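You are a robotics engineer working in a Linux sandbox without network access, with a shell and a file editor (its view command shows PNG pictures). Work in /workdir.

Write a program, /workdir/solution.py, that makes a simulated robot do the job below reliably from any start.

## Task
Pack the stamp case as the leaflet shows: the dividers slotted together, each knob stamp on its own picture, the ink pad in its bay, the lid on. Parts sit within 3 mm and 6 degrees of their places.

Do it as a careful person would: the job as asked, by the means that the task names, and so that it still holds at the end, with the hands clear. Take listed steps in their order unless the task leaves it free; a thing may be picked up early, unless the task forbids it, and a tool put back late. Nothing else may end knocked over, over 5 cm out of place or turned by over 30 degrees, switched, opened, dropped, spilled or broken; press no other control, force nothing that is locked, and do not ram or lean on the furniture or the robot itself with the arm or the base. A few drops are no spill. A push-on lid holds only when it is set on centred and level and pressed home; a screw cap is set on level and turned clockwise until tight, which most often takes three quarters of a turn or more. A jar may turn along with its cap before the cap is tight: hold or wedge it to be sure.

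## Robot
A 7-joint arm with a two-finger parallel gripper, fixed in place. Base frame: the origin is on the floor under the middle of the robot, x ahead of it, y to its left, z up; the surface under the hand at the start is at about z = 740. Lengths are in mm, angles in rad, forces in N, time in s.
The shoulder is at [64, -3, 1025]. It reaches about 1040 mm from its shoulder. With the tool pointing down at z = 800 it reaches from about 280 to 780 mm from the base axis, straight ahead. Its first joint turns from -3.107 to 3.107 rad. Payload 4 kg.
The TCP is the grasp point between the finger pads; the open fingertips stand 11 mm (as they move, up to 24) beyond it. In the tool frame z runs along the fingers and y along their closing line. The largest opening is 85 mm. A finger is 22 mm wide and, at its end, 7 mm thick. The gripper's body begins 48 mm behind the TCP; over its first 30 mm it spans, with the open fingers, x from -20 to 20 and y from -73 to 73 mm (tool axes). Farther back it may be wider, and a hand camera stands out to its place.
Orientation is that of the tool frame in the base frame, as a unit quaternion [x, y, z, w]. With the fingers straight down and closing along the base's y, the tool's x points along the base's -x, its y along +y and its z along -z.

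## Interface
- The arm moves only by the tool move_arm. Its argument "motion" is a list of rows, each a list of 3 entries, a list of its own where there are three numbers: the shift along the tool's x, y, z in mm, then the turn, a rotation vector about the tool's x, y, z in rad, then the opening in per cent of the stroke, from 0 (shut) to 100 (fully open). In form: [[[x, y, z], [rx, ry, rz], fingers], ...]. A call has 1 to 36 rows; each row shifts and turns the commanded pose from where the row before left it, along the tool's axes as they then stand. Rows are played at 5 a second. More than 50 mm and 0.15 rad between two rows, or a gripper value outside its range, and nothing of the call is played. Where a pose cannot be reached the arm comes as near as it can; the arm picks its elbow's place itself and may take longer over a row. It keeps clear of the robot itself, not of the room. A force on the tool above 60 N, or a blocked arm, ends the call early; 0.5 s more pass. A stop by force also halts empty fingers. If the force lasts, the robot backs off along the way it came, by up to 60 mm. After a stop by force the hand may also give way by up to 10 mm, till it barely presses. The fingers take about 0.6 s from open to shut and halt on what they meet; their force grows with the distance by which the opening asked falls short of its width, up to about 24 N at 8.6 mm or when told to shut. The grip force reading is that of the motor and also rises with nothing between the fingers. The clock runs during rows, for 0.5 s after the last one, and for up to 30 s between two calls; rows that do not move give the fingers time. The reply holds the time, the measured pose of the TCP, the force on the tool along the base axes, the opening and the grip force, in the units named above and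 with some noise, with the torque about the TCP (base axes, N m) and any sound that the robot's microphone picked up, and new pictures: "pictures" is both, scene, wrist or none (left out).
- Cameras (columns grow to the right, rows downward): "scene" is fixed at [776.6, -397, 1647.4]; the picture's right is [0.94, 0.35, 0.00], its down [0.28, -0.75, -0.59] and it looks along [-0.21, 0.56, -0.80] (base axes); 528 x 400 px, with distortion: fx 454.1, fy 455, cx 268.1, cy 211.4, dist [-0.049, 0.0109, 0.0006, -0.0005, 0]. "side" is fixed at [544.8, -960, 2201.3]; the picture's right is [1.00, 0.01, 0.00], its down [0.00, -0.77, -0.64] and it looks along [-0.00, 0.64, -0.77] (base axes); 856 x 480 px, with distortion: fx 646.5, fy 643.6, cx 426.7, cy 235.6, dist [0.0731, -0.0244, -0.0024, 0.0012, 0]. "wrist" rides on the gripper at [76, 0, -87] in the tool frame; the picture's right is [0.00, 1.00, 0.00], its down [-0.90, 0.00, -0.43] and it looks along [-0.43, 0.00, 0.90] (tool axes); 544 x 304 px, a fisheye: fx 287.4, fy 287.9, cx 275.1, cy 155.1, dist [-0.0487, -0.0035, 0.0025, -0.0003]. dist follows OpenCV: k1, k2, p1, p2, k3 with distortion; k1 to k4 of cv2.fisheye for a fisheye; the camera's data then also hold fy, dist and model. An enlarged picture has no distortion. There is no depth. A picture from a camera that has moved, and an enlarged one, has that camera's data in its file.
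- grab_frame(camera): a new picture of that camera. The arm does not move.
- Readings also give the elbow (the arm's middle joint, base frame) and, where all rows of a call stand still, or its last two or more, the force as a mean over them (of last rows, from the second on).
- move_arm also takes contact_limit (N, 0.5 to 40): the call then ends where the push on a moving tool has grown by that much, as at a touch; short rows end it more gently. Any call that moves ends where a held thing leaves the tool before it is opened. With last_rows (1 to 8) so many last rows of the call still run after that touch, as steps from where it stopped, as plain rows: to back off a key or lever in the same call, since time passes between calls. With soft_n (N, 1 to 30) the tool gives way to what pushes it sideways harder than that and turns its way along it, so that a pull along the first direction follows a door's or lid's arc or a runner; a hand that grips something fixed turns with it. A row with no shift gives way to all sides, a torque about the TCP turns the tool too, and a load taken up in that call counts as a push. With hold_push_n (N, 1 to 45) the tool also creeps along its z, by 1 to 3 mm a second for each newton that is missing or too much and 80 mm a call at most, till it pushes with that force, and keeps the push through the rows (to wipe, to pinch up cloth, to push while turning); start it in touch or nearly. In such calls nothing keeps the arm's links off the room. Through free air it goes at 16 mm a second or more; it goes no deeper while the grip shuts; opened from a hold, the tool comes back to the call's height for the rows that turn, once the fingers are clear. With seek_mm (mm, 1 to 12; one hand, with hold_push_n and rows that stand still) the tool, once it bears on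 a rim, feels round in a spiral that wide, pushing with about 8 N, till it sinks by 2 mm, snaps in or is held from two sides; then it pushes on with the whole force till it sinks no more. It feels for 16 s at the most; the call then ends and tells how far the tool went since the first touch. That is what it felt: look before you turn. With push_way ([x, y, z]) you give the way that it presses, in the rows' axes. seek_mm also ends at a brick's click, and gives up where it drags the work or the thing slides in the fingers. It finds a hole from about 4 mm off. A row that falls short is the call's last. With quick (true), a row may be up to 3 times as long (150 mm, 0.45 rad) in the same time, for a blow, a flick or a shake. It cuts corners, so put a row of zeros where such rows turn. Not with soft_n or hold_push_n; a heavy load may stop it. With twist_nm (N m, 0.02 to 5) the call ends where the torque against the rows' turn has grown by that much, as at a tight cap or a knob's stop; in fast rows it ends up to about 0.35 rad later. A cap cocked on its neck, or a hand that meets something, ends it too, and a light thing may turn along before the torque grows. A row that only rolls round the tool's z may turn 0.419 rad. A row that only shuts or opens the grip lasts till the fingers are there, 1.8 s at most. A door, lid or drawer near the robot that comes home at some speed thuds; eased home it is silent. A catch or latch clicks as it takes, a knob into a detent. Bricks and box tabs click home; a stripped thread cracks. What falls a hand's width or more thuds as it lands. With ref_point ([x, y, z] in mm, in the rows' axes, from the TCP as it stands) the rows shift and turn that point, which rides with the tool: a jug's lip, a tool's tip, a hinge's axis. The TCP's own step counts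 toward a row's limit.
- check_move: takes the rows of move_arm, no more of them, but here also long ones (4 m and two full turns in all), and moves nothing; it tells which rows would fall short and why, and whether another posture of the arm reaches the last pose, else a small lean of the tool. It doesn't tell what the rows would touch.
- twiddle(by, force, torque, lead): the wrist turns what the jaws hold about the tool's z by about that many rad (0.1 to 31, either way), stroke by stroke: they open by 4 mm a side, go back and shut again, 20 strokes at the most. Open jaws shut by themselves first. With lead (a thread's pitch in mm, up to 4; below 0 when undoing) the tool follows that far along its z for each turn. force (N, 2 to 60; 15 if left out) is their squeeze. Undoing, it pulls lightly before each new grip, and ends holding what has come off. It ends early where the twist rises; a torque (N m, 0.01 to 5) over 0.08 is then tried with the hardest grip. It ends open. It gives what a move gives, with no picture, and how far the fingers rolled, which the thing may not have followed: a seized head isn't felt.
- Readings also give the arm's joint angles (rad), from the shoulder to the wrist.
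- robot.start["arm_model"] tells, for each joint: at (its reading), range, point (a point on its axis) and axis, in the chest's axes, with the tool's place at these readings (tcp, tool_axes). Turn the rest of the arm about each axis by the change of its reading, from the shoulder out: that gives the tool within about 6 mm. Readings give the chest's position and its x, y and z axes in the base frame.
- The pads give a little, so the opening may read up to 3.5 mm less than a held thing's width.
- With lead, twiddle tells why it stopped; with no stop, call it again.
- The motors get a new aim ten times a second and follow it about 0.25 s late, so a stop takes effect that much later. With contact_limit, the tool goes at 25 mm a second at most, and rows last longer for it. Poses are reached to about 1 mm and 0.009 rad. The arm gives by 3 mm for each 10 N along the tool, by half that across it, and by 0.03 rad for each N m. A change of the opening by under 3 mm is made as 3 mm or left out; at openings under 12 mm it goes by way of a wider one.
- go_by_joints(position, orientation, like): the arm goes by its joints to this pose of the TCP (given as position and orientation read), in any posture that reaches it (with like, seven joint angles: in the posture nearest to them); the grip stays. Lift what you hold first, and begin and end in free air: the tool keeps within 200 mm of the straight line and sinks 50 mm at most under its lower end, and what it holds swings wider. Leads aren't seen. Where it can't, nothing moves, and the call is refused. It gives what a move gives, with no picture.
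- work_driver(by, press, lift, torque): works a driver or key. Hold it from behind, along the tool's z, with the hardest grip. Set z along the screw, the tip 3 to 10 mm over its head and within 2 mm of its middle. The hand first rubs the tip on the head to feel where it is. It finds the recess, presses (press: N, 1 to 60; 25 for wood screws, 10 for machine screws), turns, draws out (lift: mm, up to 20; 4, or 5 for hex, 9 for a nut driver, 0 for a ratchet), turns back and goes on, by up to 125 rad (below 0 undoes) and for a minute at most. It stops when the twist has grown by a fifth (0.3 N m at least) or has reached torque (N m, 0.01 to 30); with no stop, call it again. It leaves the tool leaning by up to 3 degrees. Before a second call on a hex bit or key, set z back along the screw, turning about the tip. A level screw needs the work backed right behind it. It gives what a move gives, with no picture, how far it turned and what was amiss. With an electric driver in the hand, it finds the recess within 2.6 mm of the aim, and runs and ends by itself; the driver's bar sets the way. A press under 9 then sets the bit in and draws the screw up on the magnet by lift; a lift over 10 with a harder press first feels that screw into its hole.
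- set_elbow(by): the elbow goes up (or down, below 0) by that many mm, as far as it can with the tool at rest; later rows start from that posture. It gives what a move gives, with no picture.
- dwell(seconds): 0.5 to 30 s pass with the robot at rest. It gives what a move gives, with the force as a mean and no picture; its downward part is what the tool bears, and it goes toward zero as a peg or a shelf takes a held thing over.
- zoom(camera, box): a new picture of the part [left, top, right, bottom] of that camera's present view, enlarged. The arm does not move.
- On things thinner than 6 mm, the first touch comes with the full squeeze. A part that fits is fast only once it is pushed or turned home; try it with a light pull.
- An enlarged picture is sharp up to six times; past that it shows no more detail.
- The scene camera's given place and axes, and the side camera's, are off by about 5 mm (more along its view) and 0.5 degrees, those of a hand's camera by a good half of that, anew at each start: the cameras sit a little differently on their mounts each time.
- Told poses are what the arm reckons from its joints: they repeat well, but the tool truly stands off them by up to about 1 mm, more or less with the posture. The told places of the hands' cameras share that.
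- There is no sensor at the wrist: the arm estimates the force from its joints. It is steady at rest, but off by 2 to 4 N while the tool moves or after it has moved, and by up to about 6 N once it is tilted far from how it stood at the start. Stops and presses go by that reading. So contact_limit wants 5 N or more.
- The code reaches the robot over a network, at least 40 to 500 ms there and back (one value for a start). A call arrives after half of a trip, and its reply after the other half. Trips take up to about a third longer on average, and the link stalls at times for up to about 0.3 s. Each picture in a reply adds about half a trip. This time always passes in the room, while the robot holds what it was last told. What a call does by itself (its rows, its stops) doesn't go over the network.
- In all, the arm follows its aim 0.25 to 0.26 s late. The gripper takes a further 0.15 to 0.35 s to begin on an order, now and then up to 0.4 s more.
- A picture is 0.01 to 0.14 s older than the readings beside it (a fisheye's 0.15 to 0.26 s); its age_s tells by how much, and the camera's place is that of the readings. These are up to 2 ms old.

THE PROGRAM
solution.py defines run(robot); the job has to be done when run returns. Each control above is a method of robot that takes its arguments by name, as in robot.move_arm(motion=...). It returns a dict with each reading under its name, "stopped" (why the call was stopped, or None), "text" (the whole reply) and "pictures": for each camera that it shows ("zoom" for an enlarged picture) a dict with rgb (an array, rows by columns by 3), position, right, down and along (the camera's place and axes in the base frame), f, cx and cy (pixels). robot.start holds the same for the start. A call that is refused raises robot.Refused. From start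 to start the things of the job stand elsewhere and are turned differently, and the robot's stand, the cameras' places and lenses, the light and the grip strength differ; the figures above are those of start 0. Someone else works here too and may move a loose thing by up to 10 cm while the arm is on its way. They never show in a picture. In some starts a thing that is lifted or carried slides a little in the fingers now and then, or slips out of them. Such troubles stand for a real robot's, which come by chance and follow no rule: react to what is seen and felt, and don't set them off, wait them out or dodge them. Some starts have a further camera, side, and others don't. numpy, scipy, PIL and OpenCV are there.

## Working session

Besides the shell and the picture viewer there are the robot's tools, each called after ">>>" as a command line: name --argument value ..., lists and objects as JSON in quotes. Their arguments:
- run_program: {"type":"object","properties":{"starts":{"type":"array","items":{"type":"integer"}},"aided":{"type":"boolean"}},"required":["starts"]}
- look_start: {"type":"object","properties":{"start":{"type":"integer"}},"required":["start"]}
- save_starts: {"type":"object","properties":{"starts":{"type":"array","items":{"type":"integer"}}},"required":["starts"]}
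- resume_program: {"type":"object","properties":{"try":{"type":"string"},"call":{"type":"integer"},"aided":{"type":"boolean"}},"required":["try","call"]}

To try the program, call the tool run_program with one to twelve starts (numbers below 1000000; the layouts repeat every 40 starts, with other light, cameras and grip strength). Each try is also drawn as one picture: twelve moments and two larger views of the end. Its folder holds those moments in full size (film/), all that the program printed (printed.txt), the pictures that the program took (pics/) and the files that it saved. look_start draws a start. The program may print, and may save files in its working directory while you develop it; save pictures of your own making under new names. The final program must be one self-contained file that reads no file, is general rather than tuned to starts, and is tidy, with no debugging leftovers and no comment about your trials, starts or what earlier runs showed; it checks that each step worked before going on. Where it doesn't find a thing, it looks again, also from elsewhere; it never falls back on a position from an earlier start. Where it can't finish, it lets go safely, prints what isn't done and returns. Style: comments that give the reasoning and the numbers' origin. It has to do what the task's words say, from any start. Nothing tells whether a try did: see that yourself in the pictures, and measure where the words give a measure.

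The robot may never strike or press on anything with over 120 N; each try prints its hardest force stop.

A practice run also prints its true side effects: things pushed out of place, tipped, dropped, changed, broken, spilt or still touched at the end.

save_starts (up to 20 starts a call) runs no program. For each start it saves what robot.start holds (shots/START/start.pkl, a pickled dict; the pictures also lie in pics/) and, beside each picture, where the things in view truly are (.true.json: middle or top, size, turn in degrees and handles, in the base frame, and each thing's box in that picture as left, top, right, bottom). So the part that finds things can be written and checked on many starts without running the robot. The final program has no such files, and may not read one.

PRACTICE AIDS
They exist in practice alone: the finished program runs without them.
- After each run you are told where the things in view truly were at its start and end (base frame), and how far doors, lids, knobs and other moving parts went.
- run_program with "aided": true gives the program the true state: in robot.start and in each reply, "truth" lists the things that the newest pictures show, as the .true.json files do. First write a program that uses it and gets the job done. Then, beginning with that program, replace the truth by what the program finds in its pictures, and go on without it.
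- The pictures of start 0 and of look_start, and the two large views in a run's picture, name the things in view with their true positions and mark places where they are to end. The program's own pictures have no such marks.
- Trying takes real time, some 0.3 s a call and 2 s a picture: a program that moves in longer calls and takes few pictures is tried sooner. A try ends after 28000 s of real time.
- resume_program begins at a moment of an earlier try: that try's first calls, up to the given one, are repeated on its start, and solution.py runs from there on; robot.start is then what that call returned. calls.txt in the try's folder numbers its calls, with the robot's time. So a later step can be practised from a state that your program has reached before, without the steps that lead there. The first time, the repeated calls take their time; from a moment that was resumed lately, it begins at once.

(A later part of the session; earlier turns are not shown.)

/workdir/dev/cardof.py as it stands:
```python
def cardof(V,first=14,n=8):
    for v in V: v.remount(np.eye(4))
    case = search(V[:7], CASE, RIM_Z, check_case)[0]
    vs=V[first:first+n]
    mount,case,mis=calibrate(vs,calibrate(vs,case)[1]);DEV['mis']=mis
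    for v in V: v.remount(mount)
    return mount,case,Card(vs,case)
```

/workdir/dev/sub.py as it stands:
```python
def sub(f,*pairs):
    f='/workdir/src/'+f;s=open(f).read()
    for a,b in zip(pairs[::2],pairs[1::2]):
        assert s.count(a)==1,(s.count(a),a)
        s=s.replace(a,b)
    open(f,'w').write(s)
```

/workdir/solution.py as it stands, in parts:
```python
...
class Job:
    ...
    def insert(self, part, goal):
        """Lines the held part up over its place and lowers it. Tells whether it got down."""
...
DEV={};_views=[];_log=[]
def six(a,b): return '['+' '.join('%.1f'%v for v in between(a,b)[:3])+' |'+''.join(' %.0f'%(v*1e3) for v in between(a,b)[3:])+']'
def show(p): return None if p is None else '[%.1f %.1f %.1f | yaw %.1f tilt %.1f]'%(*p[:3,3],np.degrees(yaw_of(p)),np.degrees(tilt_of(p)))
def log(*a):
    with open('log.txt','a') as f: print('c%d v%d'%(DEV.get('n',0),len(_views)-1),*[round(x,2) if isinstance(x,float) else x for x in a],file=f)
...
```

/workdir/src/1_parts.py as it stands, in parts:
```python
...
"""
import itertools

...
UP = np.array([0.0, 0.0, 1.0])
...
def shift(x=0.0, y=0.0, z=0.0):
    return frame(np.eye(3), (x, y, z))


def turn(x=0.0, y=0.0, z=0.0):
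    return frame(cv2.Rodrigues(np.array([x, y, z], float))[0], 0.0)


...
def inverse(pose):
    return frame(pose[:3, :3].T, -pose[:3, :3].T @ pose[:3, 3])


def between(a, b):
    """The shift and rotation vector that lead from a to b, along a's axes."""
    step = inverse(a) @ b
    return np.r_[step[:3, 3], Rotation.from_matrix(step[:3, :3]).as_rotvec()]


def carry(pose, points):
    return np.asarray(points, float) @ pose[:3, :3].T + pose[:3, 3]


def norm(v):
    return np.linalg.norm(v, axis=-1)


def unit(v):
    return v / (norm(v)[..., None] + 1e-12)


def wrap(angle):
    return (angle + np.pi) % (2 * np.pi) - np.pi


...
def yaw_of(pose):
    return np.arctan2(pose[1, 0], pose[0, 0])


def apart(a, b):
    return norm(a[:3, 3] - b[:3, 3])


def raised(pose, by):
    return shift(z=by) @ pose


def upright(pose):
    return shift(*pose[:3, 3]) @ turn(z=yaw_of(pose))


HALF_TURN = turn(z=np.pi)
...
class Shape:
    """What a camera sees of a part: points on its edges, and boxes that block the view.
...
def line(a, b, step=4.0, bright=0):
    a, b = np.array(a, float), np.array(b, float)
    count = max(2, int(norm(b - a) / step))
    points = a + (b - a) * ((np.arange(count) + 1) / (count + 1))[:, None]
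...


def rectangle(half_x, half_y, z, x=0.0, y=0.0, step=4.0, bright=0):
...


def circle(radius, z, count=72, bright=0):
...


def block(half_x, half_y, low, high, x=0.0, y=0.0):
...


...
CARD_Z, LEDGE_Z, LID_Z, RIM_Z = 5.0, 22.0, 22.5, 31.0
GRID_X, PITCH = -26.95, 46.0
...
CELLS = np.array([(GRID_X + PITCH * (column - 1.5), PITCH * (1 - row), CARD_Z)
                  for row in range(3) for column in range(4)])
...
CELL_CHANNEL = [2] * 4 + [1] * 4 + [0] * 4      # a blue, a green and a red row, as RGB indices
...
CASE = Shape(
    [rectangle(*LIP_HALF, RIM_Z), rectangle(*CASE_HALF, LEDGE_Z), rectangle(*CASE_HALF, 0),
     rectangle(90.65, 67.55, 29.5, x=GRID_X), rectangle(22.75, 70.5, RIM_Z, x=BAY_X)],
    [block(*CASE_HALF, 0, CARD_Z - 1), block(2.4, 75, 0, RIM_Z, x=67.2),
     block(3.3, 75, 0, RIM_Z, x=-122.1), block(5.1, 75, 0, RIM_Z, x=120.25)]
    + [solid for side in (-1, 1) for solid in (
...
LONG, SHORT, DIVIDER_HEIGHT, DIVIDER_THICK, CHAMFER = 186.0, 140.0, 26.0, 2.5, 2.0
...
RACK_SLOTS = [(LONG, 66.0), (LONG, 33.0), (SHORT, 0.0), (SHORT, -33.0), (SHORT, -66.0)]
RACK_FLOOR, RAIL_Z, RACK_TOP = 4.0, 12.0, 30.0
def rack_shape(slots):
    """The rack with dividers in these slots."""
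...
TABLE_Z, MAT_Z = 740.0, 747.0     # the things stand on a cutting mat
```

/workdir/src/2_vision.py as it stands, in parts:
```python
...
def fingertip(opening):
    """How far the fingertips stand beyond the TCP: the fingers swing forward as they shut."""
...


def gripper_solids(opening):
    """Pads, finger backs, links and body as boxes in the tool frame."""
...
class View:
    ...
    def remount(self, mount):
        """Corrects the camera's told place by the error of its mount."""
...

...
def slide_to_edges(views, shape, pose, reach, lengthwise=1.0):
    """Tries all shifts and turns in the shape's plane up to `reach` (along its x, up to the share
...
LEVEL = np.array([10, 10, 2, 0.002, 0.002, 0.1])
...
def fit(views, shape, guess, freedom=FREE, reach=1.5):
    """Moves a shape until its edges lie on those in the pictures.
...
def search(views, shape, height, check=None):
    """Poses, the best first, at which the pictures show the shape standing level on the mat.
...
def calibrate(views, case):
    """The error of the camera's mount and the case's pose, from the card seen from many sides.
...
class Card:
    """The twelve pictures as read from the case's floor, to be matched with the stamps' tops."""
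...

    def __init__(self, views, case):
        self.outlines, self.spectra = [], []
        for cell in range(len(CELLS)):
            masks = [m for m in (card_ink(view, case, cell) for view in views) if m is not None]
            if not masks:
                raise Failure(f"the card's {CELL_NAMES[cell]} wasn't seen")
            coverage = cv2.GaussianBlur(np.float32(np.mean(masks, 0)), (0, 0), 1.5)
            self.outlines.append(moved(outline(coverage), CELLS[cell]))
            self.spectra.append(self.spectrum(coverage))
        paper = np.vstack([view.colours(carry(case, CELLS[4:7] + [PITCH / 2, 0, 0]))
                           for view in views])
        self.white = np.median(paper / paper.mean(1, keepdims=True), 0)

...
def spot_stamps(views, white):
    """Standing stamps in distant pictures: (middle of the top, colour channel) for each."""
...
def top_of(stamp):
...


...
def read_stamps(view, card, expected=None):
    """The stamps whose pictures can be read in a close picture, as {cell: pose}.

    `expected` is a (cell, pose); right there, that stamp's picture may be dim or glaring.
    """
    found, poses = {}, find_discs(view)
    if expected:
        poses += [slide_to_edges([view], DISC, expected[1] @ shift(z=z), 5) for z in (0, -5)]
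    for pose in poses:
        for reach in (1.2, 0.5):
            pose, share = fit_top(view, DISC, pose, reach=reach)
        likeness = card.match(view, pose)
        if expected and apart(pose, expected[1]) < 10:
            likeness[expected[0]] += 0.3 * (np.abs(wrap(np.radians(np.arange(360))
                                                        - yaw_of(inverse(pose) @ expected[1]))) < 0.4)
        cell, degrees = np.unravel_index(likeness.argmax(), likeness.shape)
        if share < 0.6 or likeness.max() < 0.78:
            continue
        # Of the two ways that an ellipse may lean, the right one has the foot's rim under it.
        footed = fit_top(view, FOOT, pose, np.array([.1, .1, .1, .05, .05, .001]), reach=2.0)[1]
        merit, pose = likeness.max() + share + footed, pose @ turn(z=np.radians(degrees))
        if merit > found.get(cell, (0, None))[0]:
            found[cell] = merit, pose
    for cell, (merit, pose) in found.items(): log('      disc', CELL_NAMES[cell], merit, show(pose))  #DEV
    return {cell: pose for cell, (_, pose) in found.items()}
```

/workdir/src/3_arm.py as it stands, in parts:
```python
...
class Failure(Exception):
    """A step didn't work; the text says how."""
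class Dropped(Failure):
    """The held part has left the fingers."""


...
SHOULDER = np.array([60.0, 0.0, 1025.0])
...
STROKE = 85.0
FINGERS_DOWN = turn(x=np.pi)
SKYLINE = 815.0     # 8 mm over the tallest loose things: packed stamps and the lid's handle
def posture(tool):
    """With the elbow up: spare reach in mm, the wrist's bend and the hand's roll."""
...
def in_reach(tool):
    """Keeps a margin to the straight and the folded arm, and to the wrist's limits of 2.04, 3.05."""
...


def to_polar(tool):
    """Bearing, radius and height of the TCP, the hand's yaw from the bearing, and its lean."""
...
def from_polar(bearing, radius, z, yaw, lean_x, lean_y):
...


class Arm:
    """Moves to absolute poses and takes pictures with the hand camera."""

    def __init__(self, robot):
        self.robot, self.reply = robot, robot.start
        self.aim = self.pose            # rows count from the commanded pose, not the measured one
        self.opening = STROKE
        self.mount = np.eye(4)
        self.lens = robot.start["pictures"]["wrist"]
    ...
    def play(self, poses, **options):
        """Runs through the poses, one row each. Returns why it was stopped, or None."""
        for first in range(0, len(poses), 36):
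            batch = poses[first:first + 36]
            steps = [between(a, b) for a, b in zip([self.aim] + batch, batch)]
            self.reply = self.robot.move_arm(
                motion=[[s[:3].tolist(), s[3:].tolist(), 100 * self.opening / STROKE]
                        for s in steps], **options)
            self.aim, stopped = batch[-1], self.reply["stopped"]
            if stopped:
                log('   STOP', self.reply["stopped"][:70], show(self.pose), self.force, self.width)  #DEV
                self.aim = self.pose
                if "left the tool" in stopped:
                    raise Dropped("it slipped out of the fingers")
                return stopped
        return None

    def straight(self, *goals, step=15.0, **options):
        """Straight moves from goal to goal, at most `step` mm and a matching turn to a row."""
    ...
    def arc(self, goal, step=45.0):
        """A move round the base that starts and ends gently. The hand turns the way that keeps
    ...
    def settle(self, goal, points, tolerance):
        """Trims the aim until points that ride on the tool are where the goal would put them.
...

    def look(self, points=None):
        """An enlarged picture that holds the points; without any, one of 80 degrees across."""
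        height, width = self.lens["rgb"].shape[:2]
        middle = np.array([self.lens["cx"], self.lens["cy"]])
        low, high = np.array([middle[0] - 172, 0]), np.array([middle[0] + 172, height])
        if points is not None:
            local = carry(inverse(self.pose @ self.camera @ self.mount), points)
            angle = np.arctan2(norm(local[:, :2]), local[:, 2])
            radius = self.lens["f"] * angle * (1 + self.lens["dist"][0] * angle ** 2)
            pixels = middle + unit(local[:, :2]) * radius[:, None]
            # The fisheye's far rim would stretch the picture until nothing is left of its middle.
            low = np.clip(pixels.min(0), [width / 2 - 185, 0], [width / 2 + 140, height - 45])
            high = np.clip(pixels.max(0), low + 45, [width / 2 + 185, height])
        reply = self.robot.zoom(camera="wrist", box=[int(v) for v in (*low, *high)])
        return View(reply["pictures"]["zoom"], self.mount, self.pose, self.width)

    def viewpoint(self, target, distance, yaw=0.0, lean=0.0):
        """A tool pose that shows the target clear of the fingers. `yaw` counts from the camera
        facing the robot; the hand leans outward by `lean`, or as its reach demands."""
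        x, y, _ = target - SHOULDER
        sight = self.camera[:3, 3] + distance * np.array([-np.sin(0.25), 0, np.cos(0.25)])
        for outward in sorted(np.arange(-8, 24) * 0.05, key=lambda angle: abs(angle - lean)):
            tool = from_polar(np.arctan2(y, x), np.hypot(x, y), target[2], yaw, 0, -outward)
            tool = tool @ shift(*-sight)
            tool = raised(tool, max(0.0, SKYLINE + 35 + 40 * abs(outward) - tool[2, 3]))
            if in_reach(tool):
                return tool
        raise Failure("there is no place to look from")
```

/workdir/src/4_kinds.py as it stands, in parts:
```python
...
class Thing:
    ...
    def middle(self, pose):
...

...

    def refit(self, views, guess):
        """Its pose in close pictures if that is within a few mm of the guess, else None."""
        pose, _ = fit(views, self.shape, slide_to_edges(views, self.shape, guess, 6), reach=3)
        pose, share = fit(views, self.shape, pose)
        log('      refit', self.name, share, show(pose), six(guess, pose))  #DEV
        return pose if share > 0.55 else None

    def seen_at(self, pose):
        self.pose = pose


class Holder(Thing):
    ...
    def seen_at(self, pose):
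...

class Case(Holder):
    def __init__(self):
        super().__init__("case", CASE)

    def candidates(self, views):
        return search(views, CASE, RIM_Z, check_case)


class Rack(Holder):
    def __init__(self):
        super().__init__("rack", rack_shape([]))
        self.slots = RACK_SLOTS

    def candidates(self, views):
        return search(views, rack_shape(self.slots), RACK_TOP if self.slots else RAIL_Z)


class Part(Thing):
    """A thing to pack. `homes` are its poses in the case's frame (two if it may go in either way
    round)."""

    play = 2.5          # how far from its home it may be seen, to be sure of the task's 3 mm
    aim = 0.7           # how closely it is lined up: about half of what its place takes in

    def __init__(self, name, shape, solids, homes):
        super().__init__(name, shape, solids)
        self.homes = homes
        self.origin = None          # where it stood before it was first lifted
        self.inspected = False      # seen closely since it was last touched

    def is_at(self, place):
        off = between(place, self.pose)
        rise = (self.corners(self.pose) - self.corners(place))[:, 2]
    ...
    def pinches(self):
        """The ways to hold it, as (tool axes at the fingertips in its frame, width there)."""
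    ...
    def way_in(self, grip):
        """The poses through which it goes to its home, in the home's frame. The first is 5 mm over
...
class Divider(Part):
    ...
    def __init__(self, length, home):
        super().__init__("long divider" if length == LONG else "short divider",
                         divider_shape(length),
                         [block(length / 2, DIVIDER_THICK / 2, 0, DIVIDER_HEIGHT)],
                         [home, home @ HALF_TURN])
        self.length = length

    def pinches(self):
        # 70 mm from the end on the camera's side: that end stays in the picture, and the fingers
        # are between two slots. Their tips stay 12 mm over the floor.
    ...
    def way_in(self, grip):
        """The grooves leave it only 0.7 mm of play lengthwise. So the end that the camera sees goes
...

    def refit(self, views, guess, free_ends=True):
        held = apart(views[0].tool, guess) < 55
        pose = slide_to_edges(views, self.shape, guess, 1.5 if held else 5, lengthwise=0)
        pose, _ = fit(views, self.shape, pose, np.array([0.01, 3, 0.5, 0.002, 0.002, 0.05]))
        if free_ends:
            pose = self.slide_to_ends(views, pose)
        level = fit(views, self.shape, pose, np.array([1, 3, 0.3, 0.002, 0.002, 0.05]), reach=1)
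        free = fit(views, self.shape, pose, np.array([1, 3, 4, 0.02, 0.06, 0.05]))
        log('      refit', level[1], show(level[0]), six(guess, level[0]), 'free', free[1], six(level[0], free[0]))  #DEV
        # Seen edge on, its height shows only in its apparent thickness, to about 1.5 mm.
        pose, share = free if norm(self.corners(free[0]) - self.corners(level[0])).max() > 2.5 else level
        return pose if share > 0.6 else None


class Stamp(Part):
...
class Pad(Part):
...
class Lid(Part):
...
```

```bash
cd /workdir && cat > src/5_job.py <<'E'
# ---------------------------------------------------------------------------- the job

def around(point, radius):
    return point + circle(radius, 0, 12)[:, :3]


@functools.cache
def hand_points(opening):
    """Points at most 5 mm apart on the edges of the gripper's boxes and of the camera's."""
    points = []
    for low, high in gripper_solids(opening) + [block(22, 25, -125, -72, x=78)]:
        corners = np.array(list(itertools.product(*zip(low, high))))
        points += [corners] + [line(a, b, 3.0)[:, :3] for a, b in itertools.combinations(corners, 2)
                               if np.sum(a != b) == 1]
    return np.vstack(points)


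class Job:
    def __init__(self, robot):
        self.arm = Arm(robot)
        # The scene camera is aimed at the work, so the search starts from its line of sight.
        scene = robot.start["pictures"]["scene"]
        x, y, _ = (scene["position"] - SHOULDER
                   + scene["along"] * (TABLE_Z - scene["position"][2]) / scene["along"][2])
        self.bearing = np.arctan2(y, x)
        self.card, self.case, self.rack = Card(), Case(), Rack()
        grid = shift(GRID_X, 0, CARD_Z)
        self.dividers = ([Divider(LONG, grid @ shift(y=y)) for y in (PITCH / 2, -PITCH / 2)]
                         + [Divider(SHORT, grid @ shift(x=x) @ turn(z=np.pi / 2))
                            for x in (-PITCH, 0, PITCH)])
        self.stamps = [Stamp(cell, self.card) for cell in range(len(CELLS))]
        self.pad, self.lid = Pad(), Lid()
        self.parts = self.dividers + self.stamps + [self.pad, self.lid]
        self.in_hand = None     # the held part's pose in the tool frame

    # ---- getting to know the scene

    def survey(self, offset=0.0):
        """Pictures of everything in reach: an outer arc, then back along an inner one."""
        bearings, views = self.bearing + offset + 0.27 * np.arange(-3, 4), []
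        self.arm.opening = STROKE
        for radius, z, lean in ((590, 1060, 0.5), (470, 1000, 0.2)):
            for bearing in bearings[::-1] if to_polar(self.arm.aim)[0] > bearings[3] else bearings:
                self.arm.arc(from_polar(bearing, radius, z, 0, 0, -lean))
                views.append(self.arm.look())
        return views

    def study_card(self, case):
        """Looks into the empty case from eight sides, to calibrate the camera's mount (it is off
        by several mm, the grooves forgive one) and to learn the twelve pictures."""
        arm, views = self.arm, []
        for yaw, distance, lean in ((0, 330, 0.1), (-1.2, 230, 0), (-2.3, 260, 0), (-0.6, 200, 0),
                                    (0, 220, 0.35), (0.6, 200, 0), (1.3, 300, 0.3), (2.3, 230, 0)):
            arm.arc(arm.viewpoint(carry(case, (GRID_X, 0, CARD_Z)), distance, yaw, lean))
            views.append(arm.look(carry(case, rectangle(100, 75, 20, GRID_X)[:, :3])))
        mount, case, misfit = calibrate(views, calibrate(views, case)[1])
        log('cal', six(np.eye(4), mount), show(case), misfit, len(DEV['cal'][0]))  #DEV
        if misfit > 0.5:
            raise Failure("the card in the case wasn't made out")
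        self.card.learn(views, case)
        arm.mount, self.case.pose = mount, upright(case)
        self.case.shape = Shape([CASE.edges] + self.card.outlines)

    def prepare(self):
        """Finds the case and, roughly, everything else."""
        for offset in (0.0, -0.4, 0.4):
            try:
                survey = self.survey(offset)
                for case in self.case.candidates(survey)[:1]:
                    self.study_card(case)
            except Failure as failure:
                print(f"Looking again, as {failure}.")
            if self.case.pose is not None:
                break
        else:
            raise Failure("the case wasn't found")
        for view in survey:
            view.remount(self.arm.mount)
        for thing in (self.pad, self.lid, self.rack):
            thing.pose = next(iter(thing.candidates(survey)), None)
            log(thing.name, show(thing.pose))  #DEV
        self.read_stamps(survey)
        self.locate(self.rack)
        self.rack.contents = list(self.dividers)
        for divider, (_, y) in zip(self.dividers, RACK_SLOTS):
            divider.pose = self.rack.pose @ shift(0, y, RACK_FLOOR)

    def read_stamps(self, views, wanted=None):
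        """Visits the stamps that distant pictures show, the nearest first, to read their tops.
        If one is wanted, those of other colours and those that are known are left out."""
        arm = self.arm
        known = [top_of(s.pose) for s in self.stamps if s is not wanted and s.pose is not None]
        tops = [top for top, channel in spot_stamps(views, self.card.white)
                if all(norm(top - other) > 12 for other in known)
                and (wanted is None or channel == CELL_CHANNEL[wanted.cell])]
        log('spotted', len(tops))  #DEV
        while tops:
            top = tops.pop(int(np.argmin(norm(np.array(tops) - arm.aim[:3, 3]))))
            for yaw in (0.0, 1.6):      # glare can white out a picture from one side
                arm.arc(arm.viewpoint(top, Stamp.distance, yaw))
                found = read_stamps(arm.look(around(top, 35)), self.card)
                for cell, pose in found.items():
                    if norm(top_of(pose) - top) < 20:
                        self.stamps[cell].pose, self.stamps[cell].inspected = pose, True
                if found:
                    break
                log('   unread', top)  #DEV

    # ---- finding one thing

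    def close_views(self, thing, guess):
        """Two pictures from either side of it. They give its height as well as its place."""
        arm, points = self.arm, thing.corners(guess, 10)
        yaw = wrap(2 * (yaw_of(guess) - to_polar(upright(guess) @ FINGERS_DOWN)[0])) / 2
        sides = [(yaw, 0.3), (yaw, -0.3)]
        if isinstance(thing, Stamp):    # it is round, so the hand needn't turn
            yaw = np.clip(to_polar(arm.aim)[3], -2, 2)
            sides = [(yaw, 0), (yaw - np.copysign(1.6, yaw), 0)]
        arm.opening = STROKE
        for yaw, aside in sides:
            arm.arc(arm.viewpoint(points[1::2].mean(0), thing.distance, yaw, aside=aside))
            yield arm.look(points)

    def inspect(self, thing, guess):
        """Its pose if a close look shows it near the guess, else None."""
        views = self.close_views(thing, guess)
        return thing.refit(views if isinstance(thing, Stamp) else list(views), guess)

    def look_around(self, point):
        """Wide pictures of the place round a point, from four sides."""
        arm, views = self.arm, []
        arm.opening = STROKE
        for yaw, aside in ((-1.6, 0.35), (-0.5, -0.3), (0.5, 0.3), (1.6, -0.35)):
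            arm.arc(arm.viewpoint(np.r_[point[:2], MAT_Z], 360, yaw, aside=aside))
            views.append(arm.look())
        return views

    def guesses(self, thing):
        """Where it was last seen, then what looks like it near there, then anywhere in reach."""
        searches = [self.survey]
        if thing.pose is not None:
            yield thing.pose
            searches.insert(0, functools.partial(self.look_around, thing.middle(thing.pose)))
        for look in searches:
            log('   SEARCH', thing.name)  #DEV
            views = look()
            if isinstance(thing, Stamp):
                before = thing.pose
                self.read_stamps(views, thing)
                if thing.pose is not before:
                    yield thing.pose
            yield from thing.candidates(views)

    def locate(self, thing):
        for guess in self.guesses(thing):
            pose = self.inspect(thing, guess)
            if pose is not None:
                return thing.seen_at(pose)
        raise Failure(f"the {thing.name} wasn't found")

    def glance_at_case(self, held=None):
        """Measures the case from where the hand is: the arm's own error is then the same for the
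        case and for the part that is measured from there. False if the case isn't there."""
        view = self.arm.look(self.case.corners(self.case.pose, 6))
        if held:
            view.screens.append((view.tool @ self.in_hand, held.solids))
        pose = self.case.refit([view], self.case.pose)
        if pose is not None:
            self.case.seen_at(pose)
        return pose is not None

    def homes(self, part):
        return [self.case.pose @ home for home in part.homes]

    def take_out(self, part):
        for holder in (self.case, self.rack):
            if part in holder.contents:
                holder.contents.remove(part)

    def check(self, part):
        """Finds the part and notes whether it is in its place."""
        self.locate(part)
        self.take_out(part)
        if apart(part.pose, self.homes(part)[0]) < 110:
            if part is not self.lid and not self.glance_at_case():
                self.locate(self.case)
            log('   OFF', part.name, six(min(self.homes(part), key=lambda p: abs(between(p, part.pose)[5])), part.pose))  #DEV
            for home in filter(part.is_at, self.homes(part)):
                part.pose = home
                self.case.contents.append(part)
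        part.inspected = True

    # ---- planning

    def is_clear(self, part, tool, opening):
        """Whether the hand would keep off the table and everything but the part."""
        points = carry(tool, hand_points(round(opening)))
        if points[:, 2].min() < min(MAT_Z, part.corners(part.pose)[:, 2].min()) - 4:
            return False
        for other in self.parts + [self.case, self.rack]:
            if other is not part and other.pose is not None and apart(other.pose, tool) < 300:
                local = carry(inverse(other.pose), points)
                if any(((local > low) & (local < high)).all(1).any() for low, high in other.solids):
                    return False
        return True

    def can_work(self, part, tool, opening):
        """Whether the hand can go down to this pose and up again."""
        return (tool[2, 2] < -0.55 and all(in_reach(raised(tool, by)) for by in (0, 70))
                and all(self.is_clear(part, way_back(tool, by) @ tool, opening) for by in (0, 10)))

    def choose_grip(self, part, pinches, goals):
        """A grip (the tool in the part's frame), its width, the opening to come in with and one of
        the goals, such that the hand can work at both ends of the trip; or None. The hand leans
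        about its closing line, or comes in narrow, only if it has to."""
        def cost(option):
            rolls = np.array([posture(end @ option[0])[2] for end in (part.pose, option[3])])
            # At roll 0 the camera juts outward, toward the leaflet behind the work.
            return 0.02 * (rolls ** 2).sum() + 0.3 * max(0, np.cos(rolls[0])) + option[1] / 100

        for lean, gap in itertools.product(sorted(np.arange(-24, 25) * 0.07, key=abs), (14, 7)):
            options = []
            for pinch, width in pinches:
                # Leaning lowers a corner of the 22 mm wide fingertips.
                grip = (pinch @ shift(z=-9 * abs(np.sin(lean))) @ turn(y=lean)
                        @ shift(z=-fingertip(width)))
                if self.can_work(part, part.pose @ grip, width + gap):
                    options += [(grip, width, width + gap, goal) for goal in goals]
            for grip, width, opening, goal in sorted(options, key=cost):
                if self.can_work(part, goal @ grip, width + 5):
                    log('   grip', lean, width, gap, [round(posture(end @ grip)[2], 1).item() for end in (part.pose, goal)])  #DEV
                    return grip, width, opening, goal
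        return None

    # ---- moving one part

    def pick(self, part, grip, width, opening):
        arm = self.arm
        arm.opening = min(opening, STROKE)
        tool = part.pose @ grip
        arm.arc(raised(tool, max(SKYLINE + 25 - tool[2, 3], 24)))
        # Someone may have moved it while the arm was on its way.
        pose = part.refit([arm.look(part.corners(part.pose, 10))], part.pose)
        if pose is None or norm(part.corners(pose) - part.corners(part.pose)).max() > 8:
            raise Failure("it is no longer where it was")
        part.pose, tool = pose, pose @ grip
        if part.origin is None:
            part.origin = pose
        back = way_back(tool, 24)
        arm.straight(back @ tool)
        arm.settle(back @ tool, np.zeros((1, 3)), 0.9)
        arm.straight(inverse(back) @ arm.aim, step=5, contact_limit=8)
        if apart(arm.pose, tool) > 4.5:
            raise Failure("the fingers met something")
        arm.grip(0)
        log('   gripped', arm.width, six(tool, arm.pose))  #DEV
        if not 0.7 * width < arm.width < width + 3:
            raise Failure("the fingers didn't close on it")
        self.in_hand = inverse(arm.pose) @ pose
        self.take_out(part)
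        self.lift(part)

    def height_of(self, part, pose):
        return part.corners(pose)[:, 2].min()

    def lift(self, part):
        rise = max(SKYLINE - self.height_of(part, self.arm.pose @ self.in_hand), 0)
        self.arm.play([raised(self.arm.aim, share * rise)
                       for share in (0.05, 0.15, 0.3, 0.5, 0.75, 0.92, 1)])

    def carry_over(self, part, goal):
        # It stops 10 mm short, so that a divider's end is seen against the plain card.
        self.arm.arc(raised(goal, SKYLINE - self.height_of(part, goal)) @ inverse(self.in_hand)
                     @ shift(x=-10), step=30)
        if self.arm.width < 1.2:
            raise Dropped

    def look_in_hand(self, part):
        """The part may have slid in the fingers. If it can't be made out, it is taken not to have."""
        arm = self.arm
        guess = arm.pose @ self.in_hand
        pose = part.refit([arm.look(part.corners(guess, 10))], guess)
        log('   in hand', part.name, arm.width, 'UNSEEN' if pose is None else six(self.in_hand, inverse(arm.pose) @ pose))  #DEV
        if pose is not None:
            self.in_hand = inverse(arm.pose) @ pose

    def lower(self, part, poses):
        """Lines the held part up at the first pose and takes it through the others, until
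        something stops it. Returns the height that it gets down to."""
        arm = self.arm
        above, *onward = [pose @ inverse(self.in_hand) for pose in poses]
        arm.straight(raised(above, max(arm.aim[2, 3] - above[2, 3], 0)))
        if not arm.straight(above, step=5, contact_limit=8):
            arm.settle(above, part.corners(self.in_hand)[::2], part.aim)
            trim = arm.aim @ inverse(above)
            arm.straight(*(trim @ pose for pose in onward), step=2.5, contact_limit=15)
        if arm.width < 1.2:
            raise Dropped
        return (arm.pose @ self.in_hand)[2, 3]

    def place(self, part, goal):
        """Takes the held part to its home. If it catches there, it is lifted, looked at again and
        tried a little to one side."""
        home = inverse(self.case.pose) @ goal
        for aside in (0, 0.6, -0.6):
            self.carry_over(part, self.case.pose @ home)
            self.look_in_hand(part)
            if part is not self.lid and not self.glance_at_case(part):    # the lid hides the case
                raise Failure("the case is no longer where it was")
            goal = self.case.pose @ home
            way = [goal @ shift(y=aside) @ pose for pose in part.way_in(inverse(self.in_hand))]
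            f0 = self.arm.force  #DEV
            height = self.lower(part, way)
            log('   down', six(goal, self.arm.pose @ self.in_hand), self.arm.force - f0)  #DEV
            if height < goal[2, 3] + 3.5:
                self.release(part, goal)
                return
            self.lift(part)
        raise Failure("it didn't go in")

    def release(self, part, pose):
        self.arm.grip(self.arm.width + 7)
        part.pose, self.in_hand = pose, None
        self.arm.withdraw()

    def set_down(self, part, pose):
        self.carry_over(part, pose)
        self.lower(part, [raised(pose, 14), raised(pose, -4)])
        self.release(part, pose)

    def let_go(self, part):
        """Frees the hand after a failure. A part that is still held goes back where it was."""
        if self.in_hand is not None:
            try:
                if self.arm.width > 1.2:
                    self.lift(part)
                    return self.set_down(part, part.pose)
            except Failure:
                pass
            return self.release(part, self.arm.pose @ self.in_hand)
        if self.arm.opening == 0:
            self.arm.grip(self.arm.width + 7)
        return self.arm.withdraw()

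    def move(self, part):
        plan = self.choose_grip(part, part.pinches(), self.homes(part))
        if plan is None:
            raise Failure("there is no room to grip it")
        self.pick(part, *plan[:3])
        self.place(part, plan[3])

    def pack(self, part):
        """Moves the part until a look shows it in its place."""
        log(part.name)  #DEV
        for _ in range(8):
            try:
                if not part.inspected:
                    self.check(part)
                if part in self.case.contents:
                    return
                part.inspected = False
                self.move(part)
            except Failure as failure:
                log('FAIL', part.name, failure)  #DEV
                print(f"The {part.name}: {failure}.")
                self.let_go(part)


def run(robot):
    job = Job(robot)
    job.prepare()
    for part in job.parts:
        job.pack(part)
E
python3 - <<'E'
import sys;sys.path.insert(0,'dev')
from sub import sub
sub('1_parts.py','import itertools','import functools\nimport itertools')
sub('2_vision.py','''        if expected and apart(pose, expected[1]) < 10:
            likeness[expected[0]] += 0.3 * (np.abs(wrap(np.radians(np.arange(360))
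                                                        - yaw_of(inverse(pose) @ expected[1]))) < 0.4)
''','','''        if share < 0.6 or likeness.max() < 0.78:''','''        awaited = expected and cell == expected[0] and apart(pose, expected[1]) < 10
        if share < 0.6 or likeness.max() < (0.35 if awaited else 0.78):''',
'''    def __init__(self, views, case):
        self.outlines, self.spectra = [], []
''','''    def __init__(self):
        self.outlines, self.spectra, self.white = [], [], np.ones(3)

    def learn(self, views, case):
        self.outlines, self.spectra = [], []
''')
sub('3_arm.py','''    """The held part has left the fingers."""
''','''    def __init__(self):
        super().__init__("it slipped out of the fingers")
''','raise Dropped("it slipped out of the fingers")','raise Dropped',
'''    def viewpoint(self, target, distance, yaw=0.0, lean=0.0):
        """A tool pose that shows the target clear of the fingers. `yaw` counts from the camera
        facing the robot; the hand leans outward by `lean`, or as its reach demands."""''','''    def viewpoint(self, target, distance, yaw=0.0, lean=0.0, aside=0.0):
        """A tool pose that shows the target clear of the fingers, `aside` rad off the picture's
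        middle. `yaw` counts from the camera facing the robot; the hand leans outward by `lean`,
        or as its reach demands."""''','np.array([-np.sin(0.25), 0, np.cos(0.25)])','unit(np.array([-0.27, aside, 1]))',
'''    def look(self, points=None):''','''    def withdraw(self):
        """Raises the empty hand clear of everything."""
        if self.aim[2, 3] < SKYLINE + 25:
            clear = way_back(self.aim, 20) @ self.aim
            self.straight(clear, raised(clear, max(SKYLINE + 25 - clear[2, 3], 0)))

    def look(self, points=None):''','''class Arm:''','''def way_back(tool, distance):
    """The shift that takes the fingers off a part: as nearly upward as their pads allow."""
    return shift(*distance * unit(UP - tool[2, 1] * tool[:3, 1]))


class Arm:''')
sub('4_kinds.py','''        super().__init__("rack", rack_shape([]))
        self.slots = RACK_SLOTS

    def candidates(self, views):
        return search(views, rack_shape(self.slots), RACK_TOP if self.slots else RAIL_Z)
''','''        super().__init__("rack", rack_shape([]))
        self.stocked = False    # until the contents are listed, all five dividers are in it

    def filled_shape(self):
        places = [between(self.pose, divider.pose)[1] for divider in self.contents]
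        return rack_shape([(length, y) for length, y in RACK_SLOTS
                           if not self.stocked or any(abs(y - place) < 5 for place in places)])

    def candidates(self, views):
        shape = self.filled_shape()
        return search(views, shape, shape.points[:, 2].max())

    def refit(self, views, guess):
        # From afar it looks much the same when it is turned round, or shifted by a slot.
        shape = self.filled_shape()
        guess = slide_to_edges(views, shape, guess, 6)
        pose, share = max((fit(views, shape, guess @ shift(y=y) @ way_round, LEVEL)
                           for y in (0, -33, 33) for way_round in (np.eye(4), HALF_TURN)),
                          key=lambda result: result[1])
        log('      refit', self.name, share, six(guess, pose))  #DEV
        return upright(pose) if share > 0.55 else None
''','''    def refit(self, views, guess, free_ends=True):''','''    def refit(self, views, guess):''','''        if free_ends:
''','''        if not self.slotted:    # the grooves hide its ends
''','''        self.length = length

''','''        self.length = length
        self.slotted = False

''')
sub('5_job.py','''        self.rack.contents = list(self.dividers)
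''','''        self.rack.contents, self.rack.stocked = list(self.dividers), True
''','''        views = self.close_views(thing, guess)
''','''        views = self.close_views(thing, guess)
        if isinstance(thing, Divider):
            thing.slotted = apart(guess, self.homes(thing)[0]) < 4
''','''        self.take_out(part)
        self.lift(part)''','''        self.take_out(part)
        part.slotted = False
        self.lift(part)''')
E
sed -i 's/    return mount,case,Card(vs,case)/    card=Card();card.learn(vs,case);return mount,case,card/' dev/cardof.py
cat > dev/inject.py <<'E'

# dev only: drops chosen parts at a random moment of their first carry
_rng=np.random.default_rng()
def inject(job,which,share=None):
    arm=job.arm;over=job.carry_over;done=set()
    def carry_over(part,goal):
        k=job.parts.index(part)
        if k in which and k not in done:
            done.add(k);play=arm.play
            def cut(poses,**o):
                arm.play=play;n=int((share or {}).get(k,_rng.uniform(0,1))*(len(poses)-1))
                poses=(poses[:n+3]+[poses[-1]]*3)[:n+3][:36]
                steps=[between(a,b) for a,b in zip([arm.aim]+poses,poses)];w=min(100,(arm.width+14)/.85)
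                arm.robot.move_arm(motion=[[s[:3].tolist(),s[3:].tolist(),0 if i<n else w] for i,s in enumerate(steps)]);arm.aim=poses[-1]
                arm.grip(0);log('INJECT',part.name,n,show(arm.pose));raise Dropped
            arm.play=cut
        over(part,goal)
    job.carry_over=carry_over
E
cat dev/inject.py > /tmp/exp3.py; cat >> /tmp/exp3.py <<'E'
def _run(robot):
    job=Job(robot);job.prepare();arm=job.arm;DEV['keep']=K=[]
    drop=set(_rng.choice(5,3,replace=False).tolist()+list(range(7,19)))
    inject(job,drop)
    for k,part in enumerate(job.parts):
        try:
            if not part.inspected: job.check(part)
            job.move(part);job.check(part)
        except Failure as f:
            log('FAIL',part.name,f);job.let_go(part);n=len(_views)
            job.look_around(part.pose[:3,3])
            K.append(dict(k=k,view=n,poses=[p.pose for p in job.parts],case=job.case.pose,rack=job.rack.pose))
            part.pose=None
E
dev/build.sh dev /tmp/exp3.py
cat > dev/names.py <<'E'
import ast,builtins,sys
t=ast.parse(open('/workdir/solution.py').read());d=set(dir(builtins));attrs=set()
for n in ast.walk(t):
    if isinstance(n,(ast.FunctionDef,ast.ClassDef)): d.add(n.name);attrs.add(n.name)
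    if isinstance(n,ast.Name) and isinstance(n.ctx,ast.Store): d.add(n.id);attrs.add(n.id)
    if isinstance(n,ast.arg): d.add(n.arg)
    if isinstance(n,ast.alias): d.add(n.asname or n.name)
    if isinstance(n,ast.ExceptHandler): d.add(n.name)
    if isinstance(n,ast.Attribute) and isinstance(n.ctx,ast.Store): attrs.add(n.attr)
used={n.id for n in ast.walk(t) if isinstance(n,ast.Name) and isinstance(n.ctx,ast.Load)}
ua={n.attr for n in ast.walk(t) if isinstance(n,ast.Attribute)}
print('undefined',used-d,{n.attr for n in ast.walk(t) if isinstance(n,ast.Attribute) and ast.unparse(n.value) in('self','arm','part','thing','job','self.arm','self.case','self.rack','view','stamp','divider') and n.attr not in attrs})
print('unused',{n.name for n in ast.walk(t) if isinstance(n,ast.FunctionDef) and n.name not in used|ua and n.name[0]!='_'},{x for x in d if x.isupper() and x not in used and len(x)>2})
E
python3 dev/names.py
```

```text
1619 solution.py
undefined set() set()Traceback (most recent call last):
  File "/workdir/dev/names.py", line 13, in <module>
    print('unused',{n.name for n in ast.walk(t) if isinstance(n,ast.FunctionDef) and n.name not in used|ua and n.name[0]!='_'},{x for x in d if x.isupper() and x not in used and len(x)>2})
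                                                                                                                                                ^^^^^^^^^
AttributeError: 'NoneType' object has no attribute 'isupper'
```

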